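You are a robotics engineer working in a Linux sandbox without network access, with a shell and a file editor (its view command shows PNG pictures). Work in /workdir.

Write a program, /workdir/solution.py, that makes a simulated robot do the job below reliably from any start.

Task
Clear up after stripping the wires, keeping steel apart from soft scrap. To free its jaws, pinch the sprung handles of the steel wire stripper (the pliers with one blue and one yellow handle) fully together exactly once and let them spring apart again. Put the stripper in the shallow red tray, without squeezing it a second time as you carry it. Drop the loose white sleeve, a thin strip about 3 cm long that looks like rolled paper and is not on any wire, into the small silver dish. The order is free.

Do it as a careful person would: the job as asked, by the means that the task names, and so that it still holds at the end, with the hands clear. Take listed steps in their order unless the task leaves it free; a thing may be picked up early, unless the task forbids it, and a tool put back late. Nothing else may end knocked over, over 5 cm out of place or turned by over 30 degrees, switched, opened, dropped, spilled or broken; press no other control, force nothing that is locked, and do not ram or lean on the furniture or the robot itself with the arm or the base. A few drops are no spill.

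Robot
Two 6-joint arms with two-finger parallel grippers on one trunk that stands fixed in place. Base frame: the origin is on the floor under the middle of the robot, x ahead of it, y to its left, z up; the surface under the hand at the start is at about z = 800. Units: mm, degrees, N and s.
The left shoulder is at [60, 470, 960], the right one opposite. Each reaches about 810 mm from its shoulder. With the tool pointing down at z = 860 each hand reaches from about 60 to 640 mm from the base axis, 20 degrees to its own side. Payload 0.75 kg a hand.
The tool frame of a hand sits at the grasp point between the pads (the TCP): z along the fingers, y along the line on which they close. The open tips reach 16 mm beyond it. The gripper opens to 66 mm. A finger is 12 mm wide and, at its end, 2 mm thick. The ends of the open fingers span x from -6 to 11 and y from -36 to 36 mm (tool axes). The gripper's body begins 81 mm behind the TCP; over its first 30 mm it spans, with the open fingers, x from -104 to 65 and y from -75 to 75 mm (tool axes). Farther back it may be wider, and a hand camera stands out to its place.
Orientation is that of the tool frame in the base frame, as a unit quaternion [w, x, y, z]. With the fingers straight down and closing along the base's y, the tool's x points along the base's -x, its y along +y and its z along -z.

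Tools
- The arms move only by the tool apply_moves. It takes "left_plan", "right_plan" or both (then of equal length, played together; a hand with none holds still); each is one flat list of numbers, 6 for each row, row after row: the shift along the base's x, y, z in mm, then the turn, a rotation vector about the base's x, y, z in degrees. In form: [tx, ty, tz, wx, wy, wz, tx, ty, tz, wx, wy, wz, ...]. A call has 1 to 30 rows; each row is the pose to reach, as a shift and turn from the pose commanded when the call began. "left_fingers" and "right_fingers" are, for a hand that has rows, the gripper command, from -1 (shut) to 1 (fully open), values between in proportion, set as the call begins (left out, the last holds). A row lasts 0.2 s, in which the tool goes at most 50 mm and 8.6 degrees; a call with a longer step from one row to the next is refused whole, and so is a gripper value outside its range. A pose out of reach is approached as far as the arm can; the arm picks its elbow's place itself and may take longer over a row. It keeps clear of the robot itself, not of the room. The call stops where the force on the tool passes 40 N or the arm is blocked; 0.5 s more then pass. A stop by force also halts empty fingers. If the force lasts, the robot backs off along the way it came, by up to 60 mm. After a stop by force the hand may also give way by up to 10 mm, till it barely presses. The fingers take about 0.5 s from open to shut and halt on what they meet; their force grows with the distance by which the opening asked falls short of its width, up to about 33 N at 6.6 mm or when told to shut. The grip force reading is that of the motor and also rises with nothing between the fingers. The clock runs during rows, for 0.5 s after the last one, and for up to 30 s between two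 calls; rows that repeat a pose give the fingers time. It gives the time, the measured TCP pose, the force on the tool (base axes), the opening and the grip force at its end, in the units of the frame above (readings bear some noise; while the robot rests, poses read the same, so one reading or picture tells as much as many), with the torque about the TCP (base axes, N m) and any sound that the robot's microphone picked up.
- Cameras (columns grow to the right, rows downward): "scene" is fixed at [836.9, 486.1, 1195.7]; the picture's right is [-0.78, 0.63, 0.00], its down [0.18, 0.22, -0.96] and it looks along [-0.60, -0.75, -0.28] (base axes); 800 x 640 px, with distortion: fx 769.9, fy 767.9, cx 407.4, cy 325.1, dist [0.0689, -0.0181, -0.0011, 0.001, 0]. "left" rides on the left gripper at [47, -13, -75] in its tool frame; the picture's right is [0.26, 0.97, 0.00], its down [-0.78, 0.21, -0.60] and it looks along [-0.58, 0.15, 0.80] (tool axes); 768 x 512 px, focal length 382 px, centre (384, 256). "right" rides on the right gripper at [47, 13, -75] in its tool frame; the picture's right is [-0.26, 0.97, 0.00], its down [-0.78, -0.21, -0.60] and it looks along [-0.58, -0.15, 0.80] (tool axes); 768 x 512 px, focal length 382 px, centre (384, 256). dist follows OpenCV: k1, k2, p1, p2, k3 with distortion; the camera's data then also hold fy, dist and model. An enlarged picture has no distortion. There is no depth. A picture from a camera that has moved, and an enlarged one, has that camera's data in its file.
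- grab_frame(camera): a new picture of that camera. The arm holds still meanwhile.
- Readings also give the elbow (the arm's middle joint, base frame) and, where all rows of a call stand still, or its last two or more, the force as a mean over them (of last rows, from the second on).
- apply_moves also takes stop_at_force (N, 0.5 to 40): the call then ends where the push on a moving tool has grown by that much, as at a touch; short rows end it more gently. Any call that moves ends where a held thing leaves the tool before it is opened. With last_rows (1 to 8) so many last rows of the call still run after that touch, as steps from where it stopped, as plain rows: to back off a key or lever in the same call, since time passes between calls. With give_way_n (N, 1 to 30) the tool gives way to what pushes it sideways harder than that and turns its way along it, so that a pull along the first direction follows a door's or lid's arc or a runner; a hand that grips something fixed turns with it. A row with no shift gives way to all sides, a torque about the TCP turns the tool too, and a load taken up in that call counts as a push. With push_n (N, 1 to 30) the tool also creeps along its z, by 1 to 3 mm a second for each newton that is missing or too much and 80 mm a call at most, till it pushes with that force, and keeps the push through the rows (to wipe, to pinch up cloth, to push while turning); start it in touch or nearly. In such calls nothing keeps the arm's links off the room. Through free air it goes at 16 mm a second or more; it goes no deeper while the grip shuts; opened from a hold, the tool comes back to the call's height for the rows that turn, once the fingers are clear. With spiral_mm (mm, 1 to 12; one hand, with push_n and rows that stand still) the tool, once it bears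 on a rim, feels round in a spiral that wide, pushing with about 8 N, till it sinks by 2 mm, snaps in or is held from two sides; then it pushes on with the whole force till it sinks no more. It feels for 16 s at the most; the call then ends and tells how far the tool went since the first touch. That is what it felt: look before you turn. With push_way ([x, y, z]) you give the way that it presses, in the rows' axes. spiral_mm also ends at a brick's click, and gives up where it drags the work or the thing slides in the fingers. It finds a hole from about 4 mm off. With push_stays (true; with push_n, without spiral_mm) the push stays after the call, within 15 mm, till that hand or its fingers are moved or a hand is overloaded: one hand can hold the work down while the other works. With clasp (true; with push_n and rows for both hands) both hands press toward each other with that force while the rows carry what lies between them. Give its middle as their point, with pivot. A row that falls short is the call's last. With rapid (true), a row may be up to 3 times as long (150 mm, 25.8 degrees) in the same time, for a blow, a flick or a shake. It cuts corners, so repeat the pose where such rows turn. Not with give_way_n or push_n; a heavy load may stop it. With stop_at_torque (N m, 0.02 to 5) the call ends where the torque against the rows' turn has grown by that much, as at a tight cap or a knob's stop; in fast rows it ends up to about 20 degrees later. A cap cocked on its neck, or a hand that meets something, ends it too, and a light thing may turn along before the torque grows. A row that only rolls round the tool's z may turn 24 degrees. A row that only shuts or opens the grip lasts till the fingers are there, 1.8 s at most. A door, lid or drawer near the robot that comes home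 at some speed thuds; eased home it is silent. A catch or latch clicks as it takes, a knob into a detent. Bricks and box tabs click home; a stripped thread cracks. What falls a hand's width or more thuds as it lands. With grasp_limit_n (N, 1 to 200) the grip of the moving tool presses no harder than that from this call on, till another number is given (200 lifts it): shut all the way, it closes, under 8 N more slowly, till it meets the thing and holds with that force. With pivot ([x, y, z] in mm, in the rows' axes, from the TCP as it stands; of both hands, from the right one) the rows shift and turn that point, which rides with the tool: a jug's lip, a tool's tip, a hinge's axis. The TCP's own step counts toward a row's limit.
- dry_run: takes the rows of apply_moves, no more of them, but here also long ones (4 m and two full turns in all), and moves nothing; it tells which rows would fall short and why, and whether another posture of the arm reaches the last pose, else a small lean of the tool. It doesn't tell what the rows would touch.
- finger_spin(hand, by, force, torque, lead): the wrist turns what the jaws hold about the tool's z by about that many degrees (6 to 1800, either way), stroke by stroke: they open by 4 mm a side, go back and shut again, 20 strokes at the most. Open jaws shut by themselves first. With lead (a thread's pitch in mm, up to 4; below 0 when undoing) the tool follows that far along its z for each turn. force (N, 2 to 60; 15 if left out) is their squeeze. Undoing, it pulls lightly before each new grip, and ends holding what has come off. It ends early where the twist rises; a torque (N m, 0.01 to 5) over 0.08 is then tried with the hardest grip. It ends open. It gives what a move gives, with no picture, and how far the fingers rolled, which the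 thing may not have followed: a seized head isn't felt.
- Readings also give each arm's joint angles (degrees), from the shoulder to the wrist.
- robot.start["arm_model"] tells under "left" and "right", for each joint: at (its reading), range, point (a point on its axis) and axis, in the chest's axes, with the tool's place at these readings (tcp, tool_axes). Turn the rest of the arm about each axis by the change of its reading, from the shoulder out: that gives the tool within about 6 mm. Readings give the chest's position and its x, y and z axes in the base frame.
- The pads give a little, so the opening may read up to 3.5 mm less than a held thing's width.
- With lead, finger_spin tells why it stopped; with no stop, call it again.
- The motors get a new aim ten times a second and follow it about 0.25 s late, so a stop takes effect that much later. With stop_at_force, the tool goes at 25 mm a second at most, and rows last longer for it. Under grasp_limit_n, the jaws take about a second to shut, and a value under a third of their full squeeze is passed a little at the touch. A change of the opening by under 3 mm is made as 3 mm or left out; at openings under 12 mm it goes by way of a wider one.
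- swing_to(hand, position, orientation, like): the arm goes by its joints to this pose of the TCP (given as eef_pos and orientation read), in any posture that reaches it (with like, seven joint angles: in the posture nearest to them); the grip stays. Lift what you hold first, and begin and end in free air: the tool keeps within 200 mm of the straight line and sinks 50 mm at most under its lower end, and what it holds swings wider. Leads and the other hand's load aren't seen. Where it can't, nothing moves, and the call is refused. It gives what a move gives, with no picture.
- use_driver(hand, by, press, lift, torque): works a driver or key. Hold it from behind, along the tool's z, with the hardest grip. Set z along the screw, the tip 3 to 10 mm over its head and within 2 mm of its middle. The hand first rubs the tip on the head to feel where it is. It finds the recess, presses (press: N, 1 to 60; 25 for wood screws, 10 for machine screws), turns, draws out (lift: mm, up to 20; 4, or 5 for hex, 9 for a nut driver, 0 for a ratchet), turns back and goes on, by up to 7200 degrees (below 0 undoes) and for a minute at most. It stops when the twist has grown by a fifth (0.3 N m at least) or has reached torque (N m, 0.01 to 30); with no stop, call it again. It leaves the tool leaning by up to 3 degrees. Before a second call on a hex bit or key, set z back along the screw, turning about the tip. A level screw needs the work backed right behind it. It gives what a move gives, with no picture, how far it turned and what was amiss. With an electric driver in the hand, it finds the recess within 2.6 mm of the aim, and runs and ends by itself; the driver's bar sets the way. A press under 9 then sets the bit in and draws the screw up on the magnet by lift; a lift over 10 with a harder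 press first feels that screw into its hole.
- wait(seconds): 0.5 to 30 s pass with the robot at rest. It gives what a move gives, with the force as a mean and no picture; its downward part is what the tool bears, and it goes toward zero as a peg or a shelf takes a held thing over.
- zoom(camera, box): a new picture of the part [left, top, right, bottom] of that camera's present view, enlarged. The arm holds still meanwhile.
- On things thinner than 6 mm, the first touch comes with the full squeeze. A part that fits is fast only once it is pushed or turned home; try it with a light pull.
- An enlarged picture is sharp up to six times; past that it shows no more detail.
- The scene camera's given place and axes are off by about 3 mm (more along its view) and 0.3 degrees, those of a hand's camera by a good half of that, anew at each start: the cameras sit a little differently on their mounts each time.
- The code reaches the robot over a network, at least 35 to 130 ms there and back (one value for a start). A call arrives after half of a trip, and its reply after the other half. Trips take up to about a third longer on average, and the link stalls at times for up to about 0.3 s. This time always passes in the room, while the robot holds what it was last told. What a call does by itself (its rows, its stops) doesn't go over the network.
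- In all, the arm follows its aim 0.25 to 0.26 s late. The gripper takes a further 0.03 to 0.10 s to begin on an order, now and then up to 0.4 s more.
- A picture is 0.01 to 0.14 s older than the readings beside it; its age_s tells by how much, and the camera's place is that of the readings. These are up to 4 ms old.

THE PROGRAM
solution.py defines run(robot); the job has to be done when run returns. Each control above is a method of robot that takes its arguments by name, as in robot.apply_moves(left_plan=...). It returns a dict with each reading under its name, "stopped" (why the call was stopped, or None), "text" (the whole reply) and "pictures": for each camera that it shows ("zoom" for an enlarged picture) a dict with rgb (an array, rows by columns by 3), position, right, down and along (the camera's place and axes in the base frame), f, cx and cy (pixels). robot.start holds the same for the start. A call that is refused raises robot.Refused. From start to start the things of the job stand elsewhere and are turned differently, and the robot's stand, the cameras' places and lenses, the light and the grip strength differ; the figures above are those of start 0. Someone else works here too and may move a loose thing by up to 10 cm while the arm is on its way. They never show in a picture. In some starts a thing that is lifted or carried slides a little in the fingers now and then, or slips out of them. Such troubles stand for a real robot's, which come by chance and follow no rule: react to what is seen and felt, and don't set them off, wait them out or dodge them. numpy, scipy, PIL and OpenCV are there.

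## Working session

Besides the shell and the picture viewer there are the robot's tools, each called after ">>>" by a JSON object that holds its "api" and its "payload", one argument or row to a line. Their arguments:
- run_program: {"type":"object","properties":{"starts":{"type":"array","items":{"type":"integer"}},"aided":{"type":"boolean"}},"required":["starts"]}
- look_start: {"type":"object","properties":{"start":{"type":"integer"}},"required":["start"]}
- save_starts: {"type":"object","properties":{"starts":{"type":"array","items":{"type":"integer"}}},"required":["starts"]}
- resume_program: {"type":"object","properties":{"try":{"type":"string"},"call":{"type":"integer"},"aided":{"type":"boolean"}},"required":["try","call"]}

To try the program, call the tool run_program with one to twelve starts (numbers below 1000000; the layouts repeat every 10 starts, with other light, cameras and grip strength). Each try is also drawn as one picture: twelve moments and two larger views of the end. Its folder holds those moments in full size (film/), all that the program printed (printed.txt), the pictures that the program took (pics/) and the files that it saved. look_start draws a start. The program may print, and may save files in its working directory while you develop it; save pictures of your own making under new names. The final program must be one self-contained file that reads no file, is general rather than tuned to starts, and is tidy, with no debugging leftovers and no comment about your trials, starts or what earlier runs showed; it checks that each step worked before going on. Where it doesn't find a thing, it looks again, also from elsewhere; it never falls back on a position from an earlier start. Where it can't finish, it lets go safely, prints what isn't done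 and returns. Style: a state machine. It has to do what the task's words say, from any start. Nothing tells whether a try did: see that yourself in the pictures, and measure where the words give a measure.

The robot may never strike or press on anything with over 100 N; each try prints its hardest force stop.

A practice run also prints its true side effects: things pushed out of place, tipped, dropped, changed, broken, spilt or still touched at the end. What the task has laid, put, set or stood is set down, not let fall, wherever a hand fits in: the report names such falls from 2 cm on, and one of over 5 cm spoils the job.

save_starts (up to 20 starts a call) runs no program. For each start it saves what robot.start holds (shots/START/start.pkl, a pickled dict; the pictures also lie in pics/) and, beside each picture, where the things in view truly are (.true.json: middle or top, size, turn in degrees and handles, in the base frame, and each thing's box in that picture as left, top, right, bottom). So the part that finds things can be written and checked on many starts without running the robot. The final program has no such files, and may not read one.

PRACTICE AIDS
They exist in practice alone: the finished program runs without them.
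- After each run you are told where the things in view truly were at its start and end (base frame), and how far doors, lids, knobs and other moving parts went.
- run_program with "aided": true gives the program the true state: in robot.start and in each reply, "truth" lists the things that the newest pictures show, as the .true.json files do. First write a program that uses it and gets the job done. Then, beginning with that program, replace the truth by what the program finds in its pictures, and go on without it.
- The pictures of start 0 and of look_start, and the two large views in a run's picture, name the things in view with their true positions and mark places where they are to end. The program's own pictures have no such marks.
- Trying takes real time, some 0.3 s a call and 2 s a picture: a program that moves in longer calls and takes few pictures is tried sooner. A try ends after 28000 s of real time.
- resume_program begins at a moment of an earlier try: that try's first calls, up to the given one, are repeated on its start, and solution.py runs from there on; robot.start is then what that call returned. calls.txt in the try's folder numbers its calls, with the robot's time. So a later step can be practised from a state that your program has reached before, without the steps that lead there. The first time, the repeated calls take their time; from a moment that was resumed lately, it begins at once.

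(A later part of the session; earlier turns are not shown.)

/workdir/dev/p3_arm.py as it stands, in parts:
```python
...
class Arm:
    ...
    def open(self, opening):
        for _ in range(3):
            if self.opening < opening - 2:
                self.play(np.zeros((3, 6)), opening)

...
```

View /workdir/v/a.png

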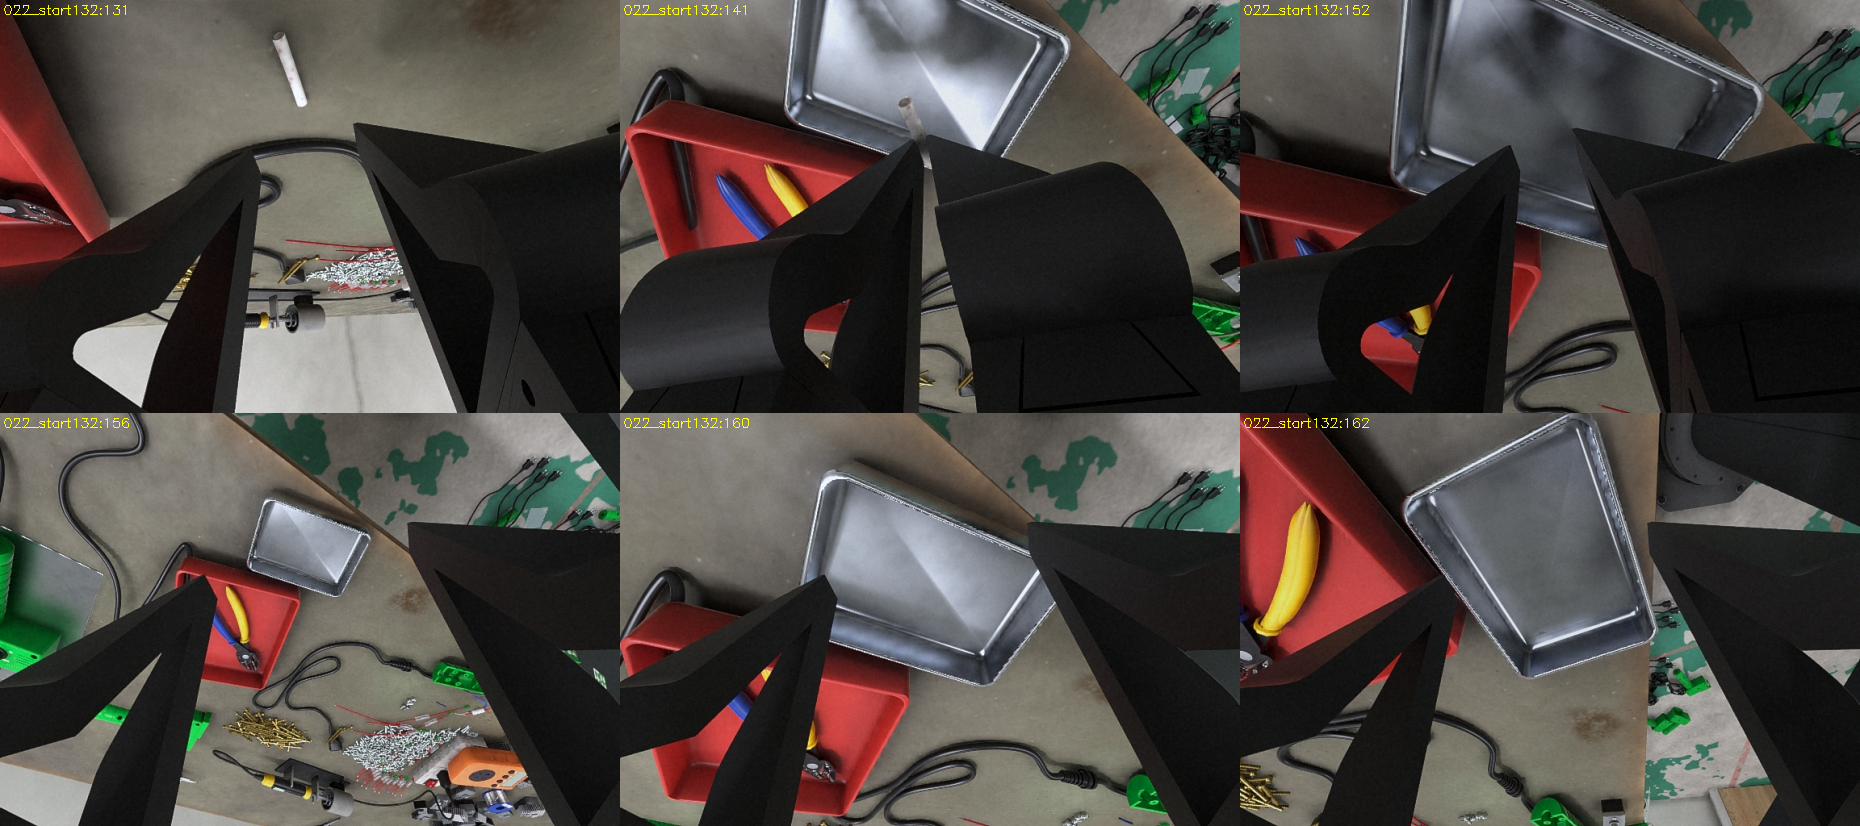

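```bash
cd /workdir; cat dev/p5_job.py
```

```text
# --------------------------------------------------------------------------
# The job
# --------------------------------------------------------------------------

class State(Enum):
    SURVEY = auto()
    CHOOSE = auto()
    PINCH = auto()
    CHECK_PINCH = auto()
    TAKE_STRIPPER = auto()
    RELAY_STRIPPER = auto()
    LAY_STRIPPER = auto()
    CHECK_STRIPPER = auto()
    TAKE_SLEEVE = auto()
    DROP_SLEEVE = auto()
    CHECK_SLEEVE = auto()
    FINISH = auto()


@dataclass
class Chore:
    """A part of the job, and the state that it begins with."""
    words: str
    first: State
    most_tries: int
    tries: int = 0
    done: bool = False


@dataclass
class Hold:
    """A thing in the hand: how it lay, the hand's pose there, and how high to carry it."""
    name: str
    thing: object
    origin: tuple
    height: float


class Job:
    """Each state is a method that returns the next state, or raises a Setback."""

    NAMES = ("stripper", "tray", "dish", "sleeve")
    # Viewpoints over the bench: x, y toward the arm's own side, height, yaw inward, pitch.
    OVERVIEW = [(250, 340, 230, 0, -8), (250, 160, 240, 0, -8), (260, 40, 220, 10, -4),
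                (440, 120, 200, 30, 22), (400, 300, 200, -10, 8)]
    SECOND_VIEW = [(230, 480, 200, -20, -8), (400, 480, 180, -20, 0), (500, 300, 180, 10, 18),
                   (400, 160, 170, 10, 0), (360, 30, 160, 45, 18), (230, 80, 160, 25, -8),
                   (230, 250, 170, 20, -12)]
    MOST_SURVEYS = 6
    HOVER_Z = BENCH_Z + 70

    def __init__(self, robot):
        readings = dict(robot.start)
        self.arms = [Arm(robot, name, readings) for name in ("left", "right")]
        self.troubles = (Setback, robot.Refused, ValueError, cv2.error)
        self.pinching = Chore("pinching the stripper's handles", State.PINCH, 6)
        self.stowing = Chore("laying the stripper in the red tray", State.TAKE_STRIPPER, 10)
        self.scrapping = Chore("dropping the sleeve into the silver dish", State.TAKE_SLEEVE, 10)
        self.chores = [self.pinching, self.stowing, self.scrapping]
        self.things = {}        # by name, where each was last seen
        self.snags = []         # where grasps have failed
        self.doubted = set()    # vessels that have been measured anew after a doubtful glimpse
        self.hold = None
        self.carried = None     # the stripper in the hand, the hand's pose and its view then
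        self.place = None       # where that stripper is to go
        self.surveys = 0
        self.lost = False       # a thing is not where it was, so the bench needs a new survey
        self.relayed = False
        self.reviewed = False

    def run(self):
        state = State.SURVEY
        while state is not State.FINISH:
            note('STATE', state.name)
            try:
                state = getattr(self, state.name.lower())()
            except self.troubles as trouble:
                print(f"{state.name.lower()}: {trouble}")
                note('SETBACK', trouble, '' if isinstance(trouble, Setback) else __import__('traceback').format_exc())
                self.recover()
                state = State.CHOOSE
        self.finish()

    # -- Looking

    def known(self, name):
        if name not in self.things:
            self.lost = True
            raise Setback(f"the {name} has not been found")
        return self.things[name]

    def find(self, name, views, things=None):
        if name == "sleeve":
            return find_sleeve(views, (things or self.things).get("dish"))
        if name == "stripper":
            return find_stripper(views)
        return find_vessel(TRAY if name == "tray" else DISH, views)

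    def look_at(self, point, height, yaw=None):
        self.arm.travel(*self.arm.vantage(point, height, yaw), FULL_OPENING)
        return self.arm.look()

    def agreed(self, name, views):
        """A thing as two views show it together; None if it does not lie alike in both."""
        first, second = (self.find(name, [view]) for view in views)
        if name == "stripper":
            fits = [fit_stripper(guess, views) for guess in (first, second) if guess]
            return max((fit for fit in fits if fit and fit.shown(views[0])[1] > 0.8),
                       key=lambda fit: fit.merit, default=None)
        if first and second and np.linalg.norm(first.centre - second.centre) < 12:
            return self.find(name, views) or second
        return None

    def locate(self, name):
        """Measure a thing with the arm at work, from afar and from close; also returns the views."""
        last = self.known(name)
        far, close = (165, 80) if name in ("stripper", "sleeve") else (210, 150)
        spot = last.centre
        for height in (far, far, 250):
            views = [self.look_at(spot, height)]
            thing = self.find(name, views)
            if not thing or np.linalg.norm(thing.centre - last.centre) > 300:
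                note('RELOOK far', name)
                spot = last.centre - 50 * unit(self.arm.bearing(spot))
                continue
            spot = thing.centre
            yaw = self.arm.bearing(spot)
            yaw += wrap(thing.yaw - yaw, 180) if name == "stripper" else 0
            views.append(self.look_at(spot, close, yaw))
            if thing := self.agreed(name, views):
                self.things[name] = thing
                note('located', name, thing.centre, thing.yaw, 'merit', thing.merit * 100, 'moved', np.linalg.norm(thing.centre - last.centre), getattr(thing, 'squeeze', ''), np.degrees(np.arcsin(thing.axes[2, :2])) if hasattr(thing, 'axes') else '')
                return thing, views
            note('RELOOK', name)
        self.lost = True
        raise Setback(f"the {name} is not where it was")

    def confirm(self, name, view):
        """Check with a laden hand that the tray or the dish still stands where it stood."""
        stands = (tray_stands if name == "tray" else dish_stands)(self.things[name], view)
        note('confirm', name, stands)
        if not stands and name not in self.doubted:
            self.doubted.add(name)
            raise Setback(f"the {name} has been moved")

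    def around(self, views):
        vessels = [self.things[name] for name in ("tray", "dish") if name in self.things]
        return Surroundings(views, vessels, self.snags)

    # -- Handling

    def use(self, arm):
        """Make this the arm at work, with the other one out of its way."""
        for other in self.arms:
            if other is not arm:
                other.park()
        self.arm = arm
        return arm

    def best_arm(self, plan, most=np.inf):
        """The arm with the cheaper plan; None if neither has one that is cheap enough."""
        costs = {arm: option.cost for arm in self.arms if (option := plan(arm)) and option.cost < most}
        note('costs', {a.name: round(float(c), 1) for a, c in costs.items()})
        return min(costs, key=costs.get, default=None)

    def use_best(self, plan):
        arm = self.best_arm(plan)
        if not arm:
            self.lost = True
            raise Setback("neither arm can reach there")
        return self.use(arm)

    def use_nearest(self, point):
        return self.use(min(self.arms, key=lambda arm: np.linalg.norm(point - arm.shoulder)))

    def straddle(self, stripper, grasp, views):
        """Bring the open fingers down round the stripper, checking on the way that it lies still."""
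        arm = self.arm
        arm.travel(*arm.above(*grasp.pose, grasp.tip[2] + 65), grasp.opening)
        arm.sink(*arm.above(*grasp.pose, grasp.tip[2] + 25))
        view = arm.look()
        now = fit_stripper(stripper, [view], (7, 4, 3))
        both = now and fit_stripper(now, views[-1:] + [view], (5, 4, 3))
        now = both if both and both.merit > 0.45 else now
        if not now or np.linalg.norm((now.centre - stripper.centre)[:2]) > 12:
            note('straddle', now and now.centre - stripper.centre)
            raise Setback("the stripper has been moved")
        tip = now.at((grasp.tip - stripper.pivot) @ stripper.axes)
        note('straddle: shift', tip - grasp.tip, 'merit', now.merit * 100, now is both, now.roll - stripper.roll)
        tip[2] = max(min(tip[2], grasp.tip[2]), BENCH_Z + 1)
        arm.sink(tip, grasp.axes)
        note('straddle: err', arm.pose()[0] - tip)
        if arm.pose()[0][2] > max(tip[2], (tip[2] + grasp.tip[2]) / 2) + 5.5:
            self.snags.append(tip)
            raise Setback("a finger has landed on something")
        return now

    def pick_up(self, stripper, carry, views):
        """Grip one handle and lift the stripper clear."""
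        arm, self.place = self.arm, carry.place
        note('carry', carry.cost, carry.grasp.tip, lean_and_yaw(carry.grasp.axes), self.place.centre, self.place.yaw)
        stripper = self.straddle(stripper, carry.grasp, views)
        hand = arm.pose()
        rim = self.things["tray"].ring(TRAY.depth)[:, 2].max()
        height = rim + 20 + hand[0][2] - stripper.outline()[:, 2].min()
        self.hold = Hold("stripper", stripper, hand, height)
        arm.shut(200)
        note('gripped', arm.opening)
        if abs(arm.opening - carry.grasp.width) > 3:
            self.snags.append(carry.grasp.tip)
            raise Setback(f"the fingers closed to {arm.opening:.0f} mm, not on one handle")
        self.carried = stripper, hand, arm.look(calibrate=False)
        arm.lift(hand[0][2] + 25)
        self.see_carried()

    def see_carried(self):
        """Check that the stripper is still in the fingers, and measure it anew if it has slid."""
        stripper, then, before = self.carried
        hand = self.arm.pose()
        stripper = self.things["stripper"] = stripper.moved(then, hand)
        if self.arm.opening < 4:
            raise Setback("the stripper has slipped out")
        view = self.arm.look(calibrate=False)
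        if handles_shifted(before, view):
            expected = stripper
            stripper = fit_stripper(stripper, [view])
            note('HELD SHIFTED', (stripper.centre - expected.centre, rotvec_of(stripper.axes @ expected.axes.T) @ expected.axes, stripper.merit * 100) if stripper else None, self.arm.opening)
            if not stripper:
                raise Setback("the stripper has turned in the fingers")
            self.carried = stripper, hand, view
        return view

    def feel_sleeve(self):
        self.things["sleeve"] = replace(self.things["sleeve"],
                                        centre=at_height(self.arm.pose()[0], BENCH_Z + 2))
        if not 1.5 < self.arm.opening < 6.5:
            raise Setback("the sleeve is not in the fingers")

    def let_go(self):
        self.arm.open(self.arm.opening + 9)
        self.hold = None

    def recover(self):
        """Put back what the hand still holds, and rise."""
        arm, hold = self.arm, self.hold
        try:
            if hold and arm.opening > 1.5:
                if np.linalg.norm((arm.pose()[0] - hold.origin[0])[:2]) > 15:
                    arm.lift(hold.height)
                    arm.go(*arm.above(*hold.origin, hold.height), pace=25, level=True)
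                arm.sink(*hold.origin)
                self.things[hold.name] = hold.thing
            if hold:
                self.let_go()
            arm.lift(self.HOVER_Z + 15)
        except self.troubles as trouble:
            print(f"recovering: {trouble}")

    # -- States

    def survey(self):
        """Look the bench over with both hands; later surveys look from other places too."""
        viewpoints = self.SECOND_VIEW if self.surveys % 2 else self.OVERVIEW
        self.surveys += 1
        self.lost, found = False, {}
        for arm in self.arms:
            self.use(arm)
            views, seen = [], {}
            for x, y, height, yaw, pitch in viewpoints[::1 if arm.side < 0 else -1]:
                tip, axes = np.array([x, y * arm.side, BENCH_Z + height]), attitude(-yaw * arm.side, pitch)
                while arm.posture(tip, axes)[0] > arm.EASY_REACH + 15:
                    tip -= 4 * unit(arm.bearing(tip))
                arm.travel(tip, axes, FULL_OPENING)
                views.append(arm.look())
            arm.calibration.relink()
            for name in self.NAMES:
                thing = seen[name] = self.find(name, views, seen)
                if thing and (name not in found or thing.merit > found[name].merit):
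                    found[name] = thing
        self.things.update(found)
        note({k: (t.centre.round(), round(t.merit, 2)) for k, t in found.items()})
        self.lost = len(self.things) < len(self.NAMES) and self.surveys == 1
        if self.scrapping.tries and not self.scrapping.done and "sleeve" not in found:
            return State.CHECK_SLEEVE
        return State.CHOOSE

    def choose(self):
        """The next chore; one that has failed twice waits for the others."""
        left = [chore for chore in self.chores if not chore.done and chore.tries < chore.most_tries]
        if left and self.lost and self.surveys < self.MOST_SURVEYS:
            return State.SURVEY
        if left:
            chore = min(left, key=lambda chore: chore.tries // 2)
            chore.tries += 1
            return chore.first
        if self.stowing.done and not self.reviewed:
            self.reviewed = True
            return State.CHECK_STRIPPER
        return State.FINISH

    def pinch(self):
        """Squeeze both handles where the stripper lies, then open the fingers again."""
        arm = self.use_best(lambda arm: plan_pinch(arm, self.known("stripper")))
        stripper, views = self.locate("stripper")
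        if abs(stripper.roll) > 30 or not self.stowing.tries and rides_on_cable(stripper, views):
            # Here it would roll over when squeezed, so it goes into the tray first.
            self.chores.sort(key=lambda chore: chore is not self.stowing)
            return State.CHOOSE
        grasp = plan_pinch(arm, stripper, self.around(views))
        if not grasp:
            raise Setback("the handles are out of reach")
        note('pinch', grasp.tip, grasp.cost, lean_and_yaw(grasp.axes))
        stripper = self.straddle(stripper, grasp, views)
        if stripper.shown(arm.look(calibrate=False))[1] < 0.7:
            raise Setback("the handles are not between the fingers")
        # From here on the handles may have met, and must not be squeezed again.
        most_tries, self.pinching.most_tries = self.pinching.most_tries, 0
        self.hold = Hold("stripper", stripper, arm.pose(), self.HOVER_Z)
        for force, past in ((18, 5.5), (200, 7.0)):
            arm.shut(force, grasp.width - past)
            seen = fit_stripper(replace(stripper, squeeze=Stripper.STROKE), [arm.look(calibrate=False)])
            note('pinched', arm.opening, grasp.width, arm.read('gripper_force'), seen.squeeze if seen else None)
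            met = -3.5 < arm.opening - grasp.width < 1 or bool(seen and seen.squeeze > 7)
            if met:
                break
        arm.open(grasp.opening)
        self.hold = None
        if seen and seen.squeeze < 5:
            self.pinching.most_tries = most_tries
            self.snags.append(grasp.tip)
            raise Setback("the handles have stayed apart")
        if not met:
            raise Setback("the handles have not quite met")
        return State.CHECK_PINCH

    def check_pinch(self):
        self.pinching.done = True
        stripper, _ = self.locate("stripper")
        if stripper.squeeze > 4:
            self.pinching.done = False
            raise Setback("the handles have not sprung apart")
        return State.CHOOSE

    def take_stripper(self):
        """Take it for the tray, if one arm reaches both with ease."""
        stripper, last = self.known("stripper"), self.known("tray")
        carrier = self.best_arm(lambda arm: plan_carry(arm, stripper, places_in(last, stripper)),
                                most=np.inf if self.relayed else 14)
        arm = self.use(carrier) if carrier else self.use_nearest(last.centre)
        tray, _ = self.locate("tray")
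        if np.linalg.norm(tray.centre - last.centre) > 45:
            raise Setback("the tray has been moved")
        if carrier or tray.room(stripper.centre) > 0:
            stripper, views = self.locate("stripper")
            if carry := plan_carry(arm, stripper, places_in(tray, stripper), self.around(views)):
                self.pick_up(stripper, carry, views)
                return State.LAY_STRIPPER
            if tray.holds(stripper):
                return State.CHECK_STRIPPER
        return State.RELAY_STRIPPER

    def relay_stripper(self):
        """Take it for a place on the bench that suits the arm that reaches the tray."""
        taker, self.relayed = self.arm, True
        arm = self.use_best(lambda arm: cheapest(handle_grasps(arm, self.known("stripper"))))
        stripper, views = self.locate("stripper")
        places = places_for_relay(taker, stripper, self.around(arm.calibration.views))
        carry = plan_carry(arm, stripper, places, self.around(views))
        if not carry:
            raise Setback("the stripper cannot be carried from where it lies")
        self.pick_up(stripper, carry, views)
        return State.LAY_STRIPPER

    def lay_stripper(self):
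        arm, height = self.arm, self.hold.height
        to_tray = self.things["tray"].room(self.place.centre) > 0
        arm.lift(height)
        self.see_carried()
        arm.go(*arm.above(*hand_for(self.place, *self.carried[:2]), height), pace=25, level=True)
        view = self.see_carried()
        if to_tray:
            self.confirm("tray", view)
        tip, axes = hand_for(self.place, *self.carried[:2])
        if not arm.within_reach(tip, axes):
            raise Setback("the stripper has slid so that its place is out of reach")
        arm.sink(tip - 5 * UP, axes)
        note('laid', arm.pose()[0] - tip, arm.opening)
        if arm.pose()[0][2] > tip[2] + 18:
            raise Setback("the stripper has come down on something")
        self.things["stripper"] = self.carried[0].moved(self.carried[1], arm.pose())
        self.let_go()
        arm.lift(self.HOVER_Z + 15)
        return State.CHECK_STRIPPER if to_tray else State.CHOOSE

    def check_stripper(self):
        self.stowing.done = False
        self.use_nearest(self.things["tray"].centre)
        stripper, views = self.locate("stripper")
        tray = self.things["tray"] = find_vessel(TRAY, views) or self.locate("tray")[0]
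        note('room', tray.room(stripper.outline()).min(), tray.local(stripper.outline())[:, 2].max())
        if not tray.holds(stripper):
            raise Setback("the stripper does not lie within the tray")
        self.stowing.done = True
        return State.CHOOSE

    def take_sleeve(self):
        def both(arm):
            take, drop = plan_sleeve(arm, self.known("sleeve")), plan_drop(arm, self.known("dish"))
            return replace(take, cost=take.cost + drop.cost) if take and drop else None

        arm = self.use_best(both)
        self.locate("dish")
        sleeve, views = self.locate("sleeve")
        grasp = plan_sleeve(arm, sleeve, self.around(views))
        if not grasp or not plan_drop(arm, self.things["dish"]):
            raise Setback("the sleeve or the dish is out of reach")
        note('sleeve', grasp.cost, lean_and_yaw(grasp.axes))
        arm.travel(*arm.above(*grasp.pose, self.HOVER_Z), grasp.opening + 16)
        arm.sink(*arm.above(*grasp.pose, BENCH_Z + 34))
        now = self.find("sleeve", [arm.look()])
        note('sleeve now', now.centre - sleeve.centre if now else None)
        if not now or np.linalg.norm(now.centre - sleeve.centre) > 10:
            raise Setback("the sleeve has been moved")
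        arm.shut(10, grasp.opening)
        arm.sink(at_height(now.centre, BENCH_Z - 8), grasp.axes)
        note('down', arm.pose()[0] - now.centre)
        self.hold = Hold("sleeve", now, arm.pose(), BENCH_Z + 60)
        arm.shut(10)
        note('gripped', arm.opening, arm.read('gripper_force'))
        self.feel_sleeve()
        arm.lift(self.hold.height)
        self.feel_sleeve()
        return State.DROP_SLEEVE

    def drop_sleeve(self):
        arm = self.arm
        drop = plan_drop(arm, self.things["dish"])
        arm.go(*arm.above(*drop.pose, self.hold.height), pace=25)
        self.feel_sleeve()
        self.confirm("dish", arm.look(calibrate=False))
        arm.sink(*drop.pose)
        note('drop', arm.opening, arm.pose()[0])
        arm.open(drop.opening)
        self.hold = None
        arm.lift(BENCH_Z + 32)
        self.scrapping.done = lies_in(self.things["dish"], arm.look(calibrate=False))
        note('in dish', self.scrapping.done)
        arm.lift(self.HOVER_Z)
        return State.CHOOSE if self.scrapping.done else State.CHECK_SLEEVE

    def check_sleeve(self):
        """Look for the sleeve beside the dish, and else in it, from several sides."""
        self.use_nearest(self.known("dish").centre)
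        dish, views = self.locate("dish")
        if beside := self.find("sleeve", views):
            self.things["sleeve"] = beside
            raise Setback("the sleeve lies outside the dish")
        yaws = self.arm.bearing(dish.centre) + np.array([0, 45, -45])
        if not any(lies_in(dish, self.look_at(dish.centre, 55, yaw)) for yaw in yaws):
            self.lost = True
            raise Setback("the sleeve does not show in the dish")
        self.scrapping.done = True
        return State.CHOOSE

    def finish(self):
        self.recover()
        for arm in self.arms:
            try:
                arm.park()
            except self.troubles as trouble:
                print(f"parking: {trouble}")
        for chore in self.chores:
            if not chore.done:
                print(f"Not done: {chore.words}.")


def run(robot):
    Job(robot).run()
```

```bash
cd /workdir; cat runs/022_start132/printed.txt | tail -40 | cut -c1-400; sed -n 136,156p runs/022_start132/calls.txt | cut -c1-420; cat dev/p3_arm.py
```

```text
take_stripper: the stripper has slipped out
check_sleeve: the sleeve does not show in the dish
take_sleeve: the sleeve is not where it was
check_sleeve: the sleeve does not show in the dish
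take_sleeve: the sleeve is not where it was
check_sleeve: the sleeve does not show in the dish
take_sleeve: the sleeve is not where it was
take_sleeve: the sleeve is not where it was
take_sleeve: the sleeve is not where it was
take_sleeve: the sleeve is not where it was
take_sleeve: the sleeve is not where it was
take_sleeve: the sleeve is not where it was
take_sleeve: the sleeve is not where it was
Not done: dropping the sleeve into the silver dish.
136 161.5 s apply_moves
137 162.5 s apply_moves
138 165.3 s apply_moves
139 166.9 s apply_moves
140 168.8 s apply_moves
141 168.9 s grab_frame
142 170.2 s apply_moves
143 171.3 s apply_moves
144 172.7 s apply_moves
145 173.9 s apply_moves
146 174.9 s apply_moves
147 175.9 s apply_moves
148 176.9 s apply_moves
149 178.5 s apply_moves
150 179.9 s apply_moves
151 181.1 s apply_moves
152 181.2 s grab_frame
153 182.7 s apply_moves
154 184.1 s apply_moves
155 185.7 s apply_moves
156 185.8 s grab_frame


# --------------------------------------------------------------------------
# Arms
# --------------------------------------------------------------------------

class Setback(Exception):
    """A step did not work."""


class Arm:
    """One arm, commanded by the true place of its fingertips."""

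    LONGEST_REACH = 588.0       # shoulder to wrist, a little short of stretched
    EASY_REACH = 560.0
    WRIST_TO_TIP = 215.5
    SHOULDER_PLAY = 1.7         # what friction swallows when the shoulder reverses
    TRAVEL_Z = BENCH_Z + 110
    BODY = np.array([[x, y, -81.0] for x in (-104, 65) for y in (-75, 75)]) - TIP

    def __init__(self, robot, name, readings):
        self.robot, self.name, self.readings = robot, name, readings
        model = robot.start["arm_model"][name]
        self.calibration = Calibration(model, np.array(readings["chest position"]),
                                       np.array(readings["chest axes"]))
        self.shoulder, elbow, wrist = self.calibration.pivots[[1, 2, 4]]
        self.upper_arm = np.linalg.norm(elbow - self.shoulder)
        self.forearm = np.linalg.norm(wrist - elbow)
        self.side = np.sign(self.shoulder[1])
        tcp, axes = self.read_pose()
        self.sight = TIP - (robot.start["pictures"][name]["position"] - tcp) @ axes
        self.tint = None
        self.trend = 0          # -1 once it is coming down, 1 after a lift, else 0

    # -- What the arm reads

    def read(self, what):
        return np.array(self.readings[f"{self.name}_{what}"], float)

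    def read_pose(self):
        orientation = Rotation.from_quat(np.roll(self.read("orientation"), -1))
        return self.read("eef_pos"), orientation.as_matrix()

    @property
    def opening(self):
        return float(self.read("gripper_width"))

    def pose(self):
        """The fingertips' place and the tool's axes."""
        tcp, axes = self.calibration.correct(self.read("joint angles")[JOINTS], *self.read_pose())
        return tcp + axes @ TIP, axes

    def look(self, calibrate=True):
        """A new view; calibrate with it only if the hand is empty and touches nothing."""
        picture = self.robot.grab_frame(camera=self.name)["pictures"][self.name]
        view = View(picture, *self.read_pose(), self.opening)
        if len(self.calibration.views) < 3:
            self.tint = bench_tint(self.calibration.views + [view])
        view.tint, view.masks = self.tint, classify(view, self.tint)
        joints = self.read("joint angles")[JOINTS]
        if calibrate:
            self.calibration.add(view, joints)
        else:
            view.place, view.axes = self.calibration.correct(joints, view.place, view.axes)
        return view

    # -- Which poses the arm can take

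    def bearing(self, point):
        return heading(np.asarray(point) - self.shoulder)

    def posture(self, tip, axes):
        """Shoulder-to-wrist distance, forearm roll, wrist bend and wrist roll for a pose."""
        to_wrist = tip - axes[:, 2] * self.WRIST_TO_TIP - self.shoulder
        reach = np.linalg.norm(to_wrist)
        across = unit(heading(to_wrist) + 90)
        cosine = (reach ** 2 + self.forearm ** 2 - self.upper_arm ** 2) / (2 * reach * self.forearm)
        forearm = (to_wrist * min(cosine, 1)
                   + cross(across, to_wrist) * np.sqrt(max(1 - cosine ** 2, 0))) / reach
        hinge = cross(forearm, axes[:, 2])
        bend = np.arctan2(np.linalg.norm(hinge), forearm @ axes[:, 2])
        roll = np.arctan2(cross(across, hinge) @ forearm, across @ hinge)
        twist = np.arctan2(cross(hinge, axes[:, 1]) @ -axes[:, 2], hinge @ axes[:, 1])
        return reach, np.degrees(roll), np.degrees(bend), np.degrees(twist)

    def within_reach(self, tip, axes):
        return np.linalg.norm(tip - axes[:, 2] * self.WRIST_TO_TIP - self.shoulder) < self.LONGEST_REACH

    def strain(self, tip, axes):
        """How awkward a pose is; infinite where the arm cannot take it or its body sits too low."""
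        reach, roll, bend, twist = self.posture(tip, axes)
        if not (220 < reach < self.LONGEST_REACH and abs(roll) < 75 and 18 < bend < 118
                and abs(twist) < 164 and (self.BODY @ axes[2]).min() > 32):
            return np.inf
        return ((max(reach - self.EASY_REACH + 10, 0) / 12) ** 2 + (roll / 60) ** 2
                + (max(abs(twist) - 140, 0) / 20) ** 2 + 16 * (1 + axes[2, 2]))

    def leant(self, tip, axes, reach):
        """The axes, leant outward or inward so that the wrist is that far from the shoulder."""
        across = unit(self.bearing(tip) + 90)
        for _ in range(3):
            now, other = (self.posture(tip, turn(across * lean) @ axes)[0] for lean in (0, 1))
            axes = turn(across * np.clip((reach - now) / max(other - now, 1), -4, 4)) @ axes
        return axes

    def above(self, tip, axes, z):
        """The pose at height z from which this one is reached with the elbow at rest."""
        raised = at_height(tip, z)
        return raised, self.leant(raised, axes, self.posture(tip, axes)[0])

    def vantage(self, point, height, yaw=None):
        """A pose with the tips that high, from which the camera sees the point between them."""
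        yaws = [self.bearing(point)] if yaw is None else [yaw, self.bearing(point)]
        poses = []
        for (rank, yaw), pitch in itertools.product(enumerate(yaws), range(-10, 41, 5)):
            axes = attitude(yaw, pitch)
            sight = axes @ self.sight
            tip = at_height(point, BENCH_Z) + sight * height / sight[2]
            poses.append((self.strain(tip, axes) + 1.5 * rank, tip, axes))
        strain, tip, axes = min(poses, key=lambda pose: pose[0])
        if strain == np.inf:
            raise Setback("a place is too far off to look at")
        return tip, axes

    def route(self, start, end, pace=40.0, level=False):
        """Poses on a straight way that turns as the wrist allows; level keeps a load level."""
        (here, now), (tip, axes) = start, end
        (lean0, yaw0), (lean1, yaw1) = lean_and_yaw(now), lean_and_yaw(axes)
        about = (self.posture(tip, axes)[3] - self.posture(here, now)[3]
                 + self.bearing(tip) - self.bearing(here))
        swing = about + wrap(yaw1 - yaw0 - about)
        along = swing if level else 0.0         # how far the lean swings along
        lean1 = turn(-along * UP) @ lean1
        count = int(max(np.linalg.norm(tip - here) / pace,
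                        np.hypot(swing, np.linalg.norm(lean1 - lean0)) / 7)) + 1
        return [(here + part * (tip - here),
                 turn(turn(part * along * UP) @ (lean0 + part * (lean1 - lean0)))
                 @ attitude(yaw0 + part * swing)) for part in np.linspace(0, 1, count + 1)]

    # -- Moving

    def play(self, rows, opening=None, **options):
        """One call of apply_moves; returns why it stopped, or None."""
        options[f"{self.name}_plan"] = [float(x) for x in np.ravel(rows)]
        if opening is not None:
            options[f"{self.name}_fingers"] = float(np.clip(2 * opening / FULL_OPENING - 1, -1, 1))
        reply = self.robot.apply_moves(**options)
        self.readings.update(reply)
        return reply["stopped"]

    def shut(self, force, opening=0.0):
        self.play(np.zeros((7, 6)), opening, grasp_limit_n=force)

    def open(self, opening):
        for _ in range(3):
            if self.opening < opening - 2:
                self.play(np.zeros((3, 6)), opening)

    def move(self, tip, axes, pace=40.0, opening=None, level=False, lead=0.0):
        """Go straight to a pose, the shoulder raised by lead; returns why it stopped, or None."""
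        self.trend = 0
        path = self.route(self.pose(), (tip, axes), pace, level)
        error = path[0][1] @ self.read_pose()[1].T
        raised = turn(-lead * unit(self.bearing(tip) + 90))
        path[1:] = [(self.shoulder + raised @ (place - self.shoulder), raised @ step)
                    for place, step in path[1:]]
        aims = [(place - step @ TIP, error.T @ step) for place, step in path]
        for first in range(0, len(aims) - 1, 28):
            start, start_axes = aims[first]
            rows = [np.r_[tcp - start, rotvec_of(step @ start_axes.T)]
                    for tcp, step in aims[first + 1:first + 29]]
            stopped = self.play(rows + rows[-1:], opening)
            if stopped:
                note('STOPPED', stopped, self.posture(*self.pose())[0])
                return stopped
        p, R = self.pose(); note('   move', self.name[0], np.array(tip), 'err', p - tip, 'post', np.array(self.posture(p, R)), 'F', self.read('force'), 'w', self.opening)
        return None

    def go(self, tip, axes, **options):
        """Move through free air, where a stop on force may be the joints' friction alone."""
        for _ in range(3):
            stopped = self.move(tip, axes, **options)
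            if not stopped or "left the tool" in stopped:
                return
        raise Setback(f"the {self.name} arm is held up")

    def lift(self, z):
        """Rise straight up; unless it is rising already, the shoulder's play is taken up first."""
        tip, axes = self.pose()
        if tip[2] >= z - 5:
            return
        self.move(*self.above(tip, axes, z), pace=15, lead=self.SHOULDER_PLAY * (self.trend < 1))
        if self.pose()[0][2] < z - 6:
            self.go(*self.above(tip, axes, z), pace=15)
        self.trend = 1

    def travel(self, tip, axes, opening=None):
        """Go to a pose in free air, over whatever lies on the bench."""
        here = self.pose()[0]
        far = np.linalg.norm((tip - here)[:2]) > 90
        if here[2] < (self.TRAVEL_Z - 20 if far else BENCH_Z + 45):
            self.lift(self.TRAVEL_Z if far else BENCH_Z + 70)
        if far and tip[2] < self.TRAVEL_Z - 20:
            self.go(*self.above(tip, axes, self.TRAVEL_Z), opening=opening)
        self.go(tip, axes, opening=opening)

    def sink(self, tip, axes):
        """Go down to a pose in shrinking steps; where something holds the hand up, ease off."""
        lag = 0.0
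        for _ in range(30):
            here, now = self.pose()
            left = here[2] - tip[2]
            if left < 1.2:
                return
            lowering = self.trend < 0       # if not, the shoulder's play is still being taken up
            step = min(left, max(0.45 * left, 3) if lowering else 18)
            aim = at_height(tip, here[2] - step)
            if self.move(aim, self.leant(aim, axes, self.posture(here, now)[0]), pace=10):
                if self.pose()[0][2] < BENCH_Z + 15:
                    return
                continue
            short = self.pose()[0][2] - aim[2]
            self.trend = -1 if lowering or short < 0.6 * step else 0
            lag = max(0.7 * lag + short, 0) if lowering else 0
            if lag > 4 + step / 4 or self.read("force")[2] > 16:
                note('touch', self.pose()[0][2], lag)
                self.move(*self.pose(), lead=0.8 * self.SHOULDER_PLAY)
                return

    def park(self):
        tip = np.array([330.0, 440.0 * self.side, BENCH_Z + 260])
        if np.linalg.norm(self.pose()[0] - tip) > 60:
            self.travel(tip, attitude(0), FULL_OPENING)
```

View /workdir/runs/022_start132/film.png

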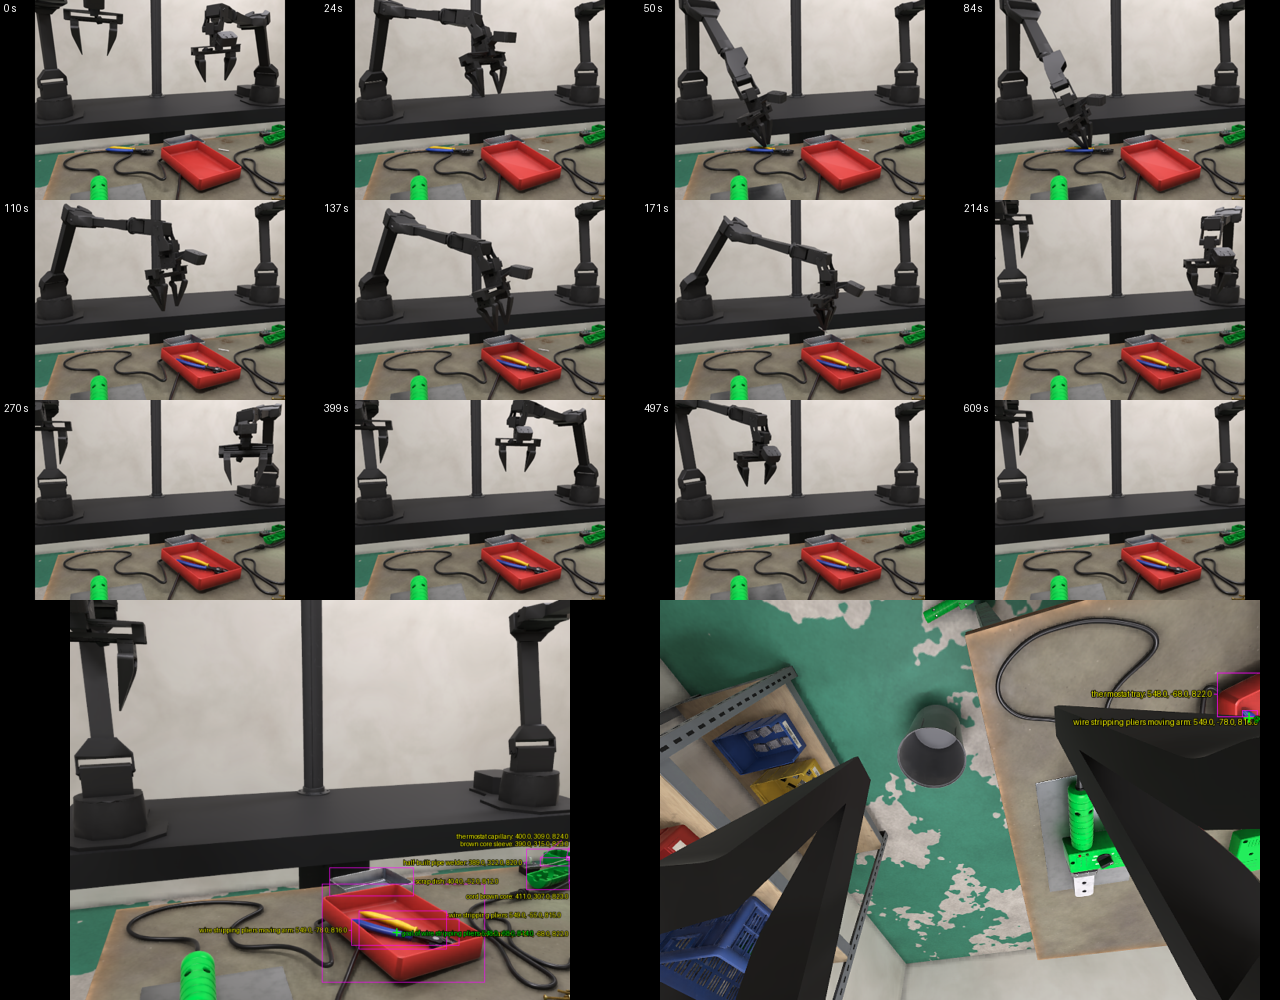

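```bash
cd /workdir; ls runs/022_start132/film; cat dev/p4_plan.py; python - <<'E'
import pickle
L=pickle.load(open('/workdir/runs/022_start132/log.pkl','rb'))
print(type(L),len(L))
for i in range(141,153):
    e=L[i]
    print(i,type(e), [type(x) for x in e] if isinstance(e,(list,tuple)) else list(e.keys()))
E
```

```text
00_0s.png
01_24s.png
02_50s.png
03_84s.png
04_110s.png
05_137s.png
06_171s.png
07_214s.png
08_270s.png
09_399s.png
10_497s.png
11_609s.png


# --------------------------------------------------------------------------
# Choosing grasps
# --------------------------------------------------------------------------

@dataclass
class Grasp:
    tip: np.ndarray
    axes: np.ndarray
    opening: float
    width: float        # of what the shut fingers should hold
    cost: float

    @property
    def pose(self):
        return self.tip, self.axes


@dataclass
class Surroundings:
    """What may be in the fingers' way; left empty, a plan weighs the arm's reach alone."""
    views: tuple = ()
    vessels: tuple = ()
    snags: tuple = ()   # places where a grasp has failed

    FINGER = np.array([[x, 3 + 0.45 * rise, -rise] for x in (-6, 6) for rise in range(0, 41, 8)])

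    def cables(self, spot, yaw, opening, width):
        """The cost of what lies where the fingers come down and close."""
        cost = 8 * sum(np.linalg.norm((spot - snag)[:2]) < 8 for snag in self.snags)
        along, across = np.mgrid[-7:7.1:2, width / 2 + 1:opening / 2 + 5:1.5].reshape(2, -1)
        for side in (-1, 1) if self.views else ():
            sweep = spot + np.outer(along, unit(yaw)) + np.outer(side * across, unit(yaw + 90))
            sweep[:, 2] = max(BENCH_Z + 4, spot[2] - 6)
            weights = 1 + 3 * (across > opening / 2 - 2)
            cost += 14 * np.average(clutter(self.views, sweep), weights=weights)
        return cost

    def walls(self, tip, axes, opening):
        """The cost of touching the tray's or the dish's walls with the open fingers."""
        fingers = [tip + ((self.FINGER + [0, opening / 2, 0]) * [1, side, 1]) @ axes.T for side in (-1, 1)]
        return 10 * sum(vessel.blocks(finger) for vessel in self.vessels for finger in fingers)


def grasps_at(arm, around, spot, yaw, opening, width, cost, most_roll, depth=5.0):
    """The ways of closing on a spot across a direction that the arm can take."""
    cost += around.cables(spot, yaw, opening, width)
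    for flip, pitch, part in itertools.product((0, 180), range(-20, 41, 4), (0, -0.5, 0.5, -1, 1)):
        axes = attitude(yaw + flip, pitch, part * most_roll)
        tip = spot + depth * axes[:, 2]
        if arm.within_reach(tip, axes) and (strain := arm.strain(tip, axes)) < np.inf:
            strain += around.walls(tip, axes, opening) + 0.5 * (flip > 0) + 9 * abs(part)
            yield Grasp(tip, axes, opening, width, cost + strain)


def cheapest(options):
    return min(options, key=lambda option: option.cost, default=None)


def plan_pinch(arm, stripper, around=Surroundings()):
    """Both handles at once, near their ends and clear of cables."""
    grasps = []
    for behind in range(60, 101, 5):
        spots = [stripper.handle(colour)[stripper.station(behind)] for colour in HANDLES]
        spot = at_height(np.mean(spots, 0), min(spots[0][2], spots[1][2]))
        width = stripper.span(behind)
        grasps += grasps_at(arm, around, spot, stripper.yaw, width + 12,
                            width - behind * np.radians(Stripper.STROKE), ((behind - 85) / 20) ** 2,
                            most_roll=5)
    return cheapest(grasps)


def handle_grasps(arm, stripper, around=Surroundings()):
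    """One handle alone, near the balance point: such a grip cannot squeeze the spring."""
    for colour, behind in itertools.product(HANDLES, (48, 52, 57, 62)):
        spine, at = stripper.handle(colour), stripper.station(behind)
        sunk = max(stripper.at([-behind, 0, 0])[2] - spine[at, 2] - 4, 0)     # below the other handle
        yield from grasps_at(arm, around, spine[at], heading(spine[at - 6] - spine[at + 6]), 21.0, 11.0,
                             ((behind - 52) / 8) ** 2 + 0.3 * (colour == "blue") + 3 * sunk, most_roll=20)


def places_in(tray, stripper):
    """Poses on the tray's floor, each with a cost; a stripper that lies aslant may be stood so."""
    yaws = np.add.outer((0, 180), (-36, -30, -20, -10, 0, 10, 20, 30, 36)).ravel()
    for yaw, roll in itertools.product(yaws, np.arange(0, abs(stripper.roll) + 1, 12)):
        outline = Stripper.OUTLINE @ frame(yaw).T
        pivot = at_height(-(outline.min(0) + outline.max(0)) / 2, 8 + 16 * np.sin(np.radians(roll)))
        axes = tray.axes @ frame(yaw, 0, roll * np.sign(stripper.roll))
        place = Stripper(tray.at(pivot), axes, stripper.blue_side)
        yield place, (max(18 - tray.room(place.outline()).min(), 0) / 4) ** 2 + roll / 6


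def places_for_relay(taker, stripper, around):
    """Poses on free bench near by, from which an arm can take the stripper to the tray."""
    # The bench's front edge is nearer than anything that lies on it.
    nearest = min(thing.centre[0] for thing in (stripper, *around.vessels))
    places = []
    for dx, dy, skew in itertools.product(range(-200, 121, 20), range(-280, 281, 20), (-20, 0, 20)):
        centre = at_height(stripper.centre + [dx, dy, 0], BENCH_Z + 5.5)
        yaw = taker.bearing(centre) + skew
        place = Stripper(centre + 40 * unit(yaw), frame(yaw), stripper.blue_side)
        distance = np.linalg.norm((centre - taker.shoulder)[:2])
        if (distance < 660 and centre[0] >= nearest
                and all(vessel.room(place.outline()).max() < -30 for vessel in around.vessels)):
            places.append((place, (dx ** 2 + dy ** 2) / 80 ** 2 + (skew / 20) ** 2
                           + (max(distance - 580, 0) / 40) ** 2))
    ground = np.mgrid[-125:45:5, -30:31:5, -2:-1].reshape(3, -1).T
    for place, cost in sorted(places, key=lambda pair: pair[1])[:150]:
        spots = place.at(ground)
        yield place, cost + 40 * np.where(stripper.covers(spots), 0.1, clutter(around.views, spots)).mean()


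def hand_for(place, stripper, hand):
    """Where a hand that holds the stripper must go to bring it to a place."""
    change = place.axes @ stripper.axes.T
    return place.pivot + change @ (hand[0] - stripper.pivot), change @ hand[1]


@dataclass
class Carry:
    grasp: Grasp
    place: Stripper
    cost: float


def plan_carry(arm, stripper, places, around=Surroundings()):
    """The cheapest grasp and place between which the arm can carry the stripper level."""
    places = sorted(places, key=lambda pair: pair[1])
    best = Carry(None, None, np.inf)
    for grasp in sorted(handle_grasps(arm, stripper, around), key=lambda grasp: grasp.cost):
        for place, cost in places:
            if grasp.cost + cost >= best.cost:
                break
            end = hand_for(place, stripper, grasp.pose)
            cost += grasp.cost + (arm.strain(*end) if arm.within_reach(*end) else np.inf)
            if cost < best.cost:
                reach = max(arm.posture(*pose)[0] for pose in arm.route(grasp.pose, end, 60, level=True))
                cost += max(reach - arm.LONGEST_REACH + 10, 0) / 4
                best = cheapest([best, Carry(grasp, place, cost)])
    return best if best.grasp else None


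def plan_sleeve(arm, sleeve, around=Surroundings()):
    """Across the sleeve; askew only where the arm cannot get at it otherwise."""
    spot = at_height(sleeve.centre, BENCH_Z)
    return cheapest(grasp for skew in range(-45, 46, 15) for grasp in grasps_at(
        arm, around, spot, sleeve.yaw + skew, 18 + abs(skew) / 5, 3.7, (skew / 10) ** 2,
        most_roll=8, depth=0.0))


def plan_drop(arm, dish):
    """The fingertips just above the middle of the dish's floor."""
    tip = dish.at([0, 0, 8])
    poses = [attitude(arm.bearing(tip), pitch) for pitch in range(0, 41, 4)]
    grasp = cheapest(Grasp(tip, axes, 20.0, 3.0, arm.strain(tip, axes)) for axes in poses)
    return grasp if grasp.cost < np.inf else None
<class 'list'> 426
141 <class 'tuple'> [<class 'str'>, <class 'dict'>, <class 'dict'>]
142 <class 'tuple'> [<class 'str'>, <class 'dict'>, <class 'dict'>]
143 <class 'tuple'> [<class 'str'>, <class 'dict'>, <class 'dict'>]
144 <class 'tuple'> [<class 'str'>, <class 'dict'>, <class 'dict'>]
145 <class 'tuple'> [<class 'str'>, <class 'dict'>, <class 'dict'>]
146 <class 'tuple'> [<class 'str'>, <class 'dict'>, <class 'dict'>]
147 <class 'tuple'> [<class 'str'>, <class 'dict'>, <class 'dict'>]
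148 <class 'tuple'> [<class 'str'>, <class 'dict'>, <class 'dict'>]
149 <class 'tuple'> [<class 'str'>, <class 'dict'>, <class 'dict'>]
150 <class 'tuple'> [<class 'str'>, <class 'dict'>, <class 'dict'>]
151 <class 'tuple'> [<class 'str'>, <class 'dict'>, <class 'dict'>]
152 <class 'tuple'> [<class 'str'>, <class 'dict'>, <class 'dict'>]
```

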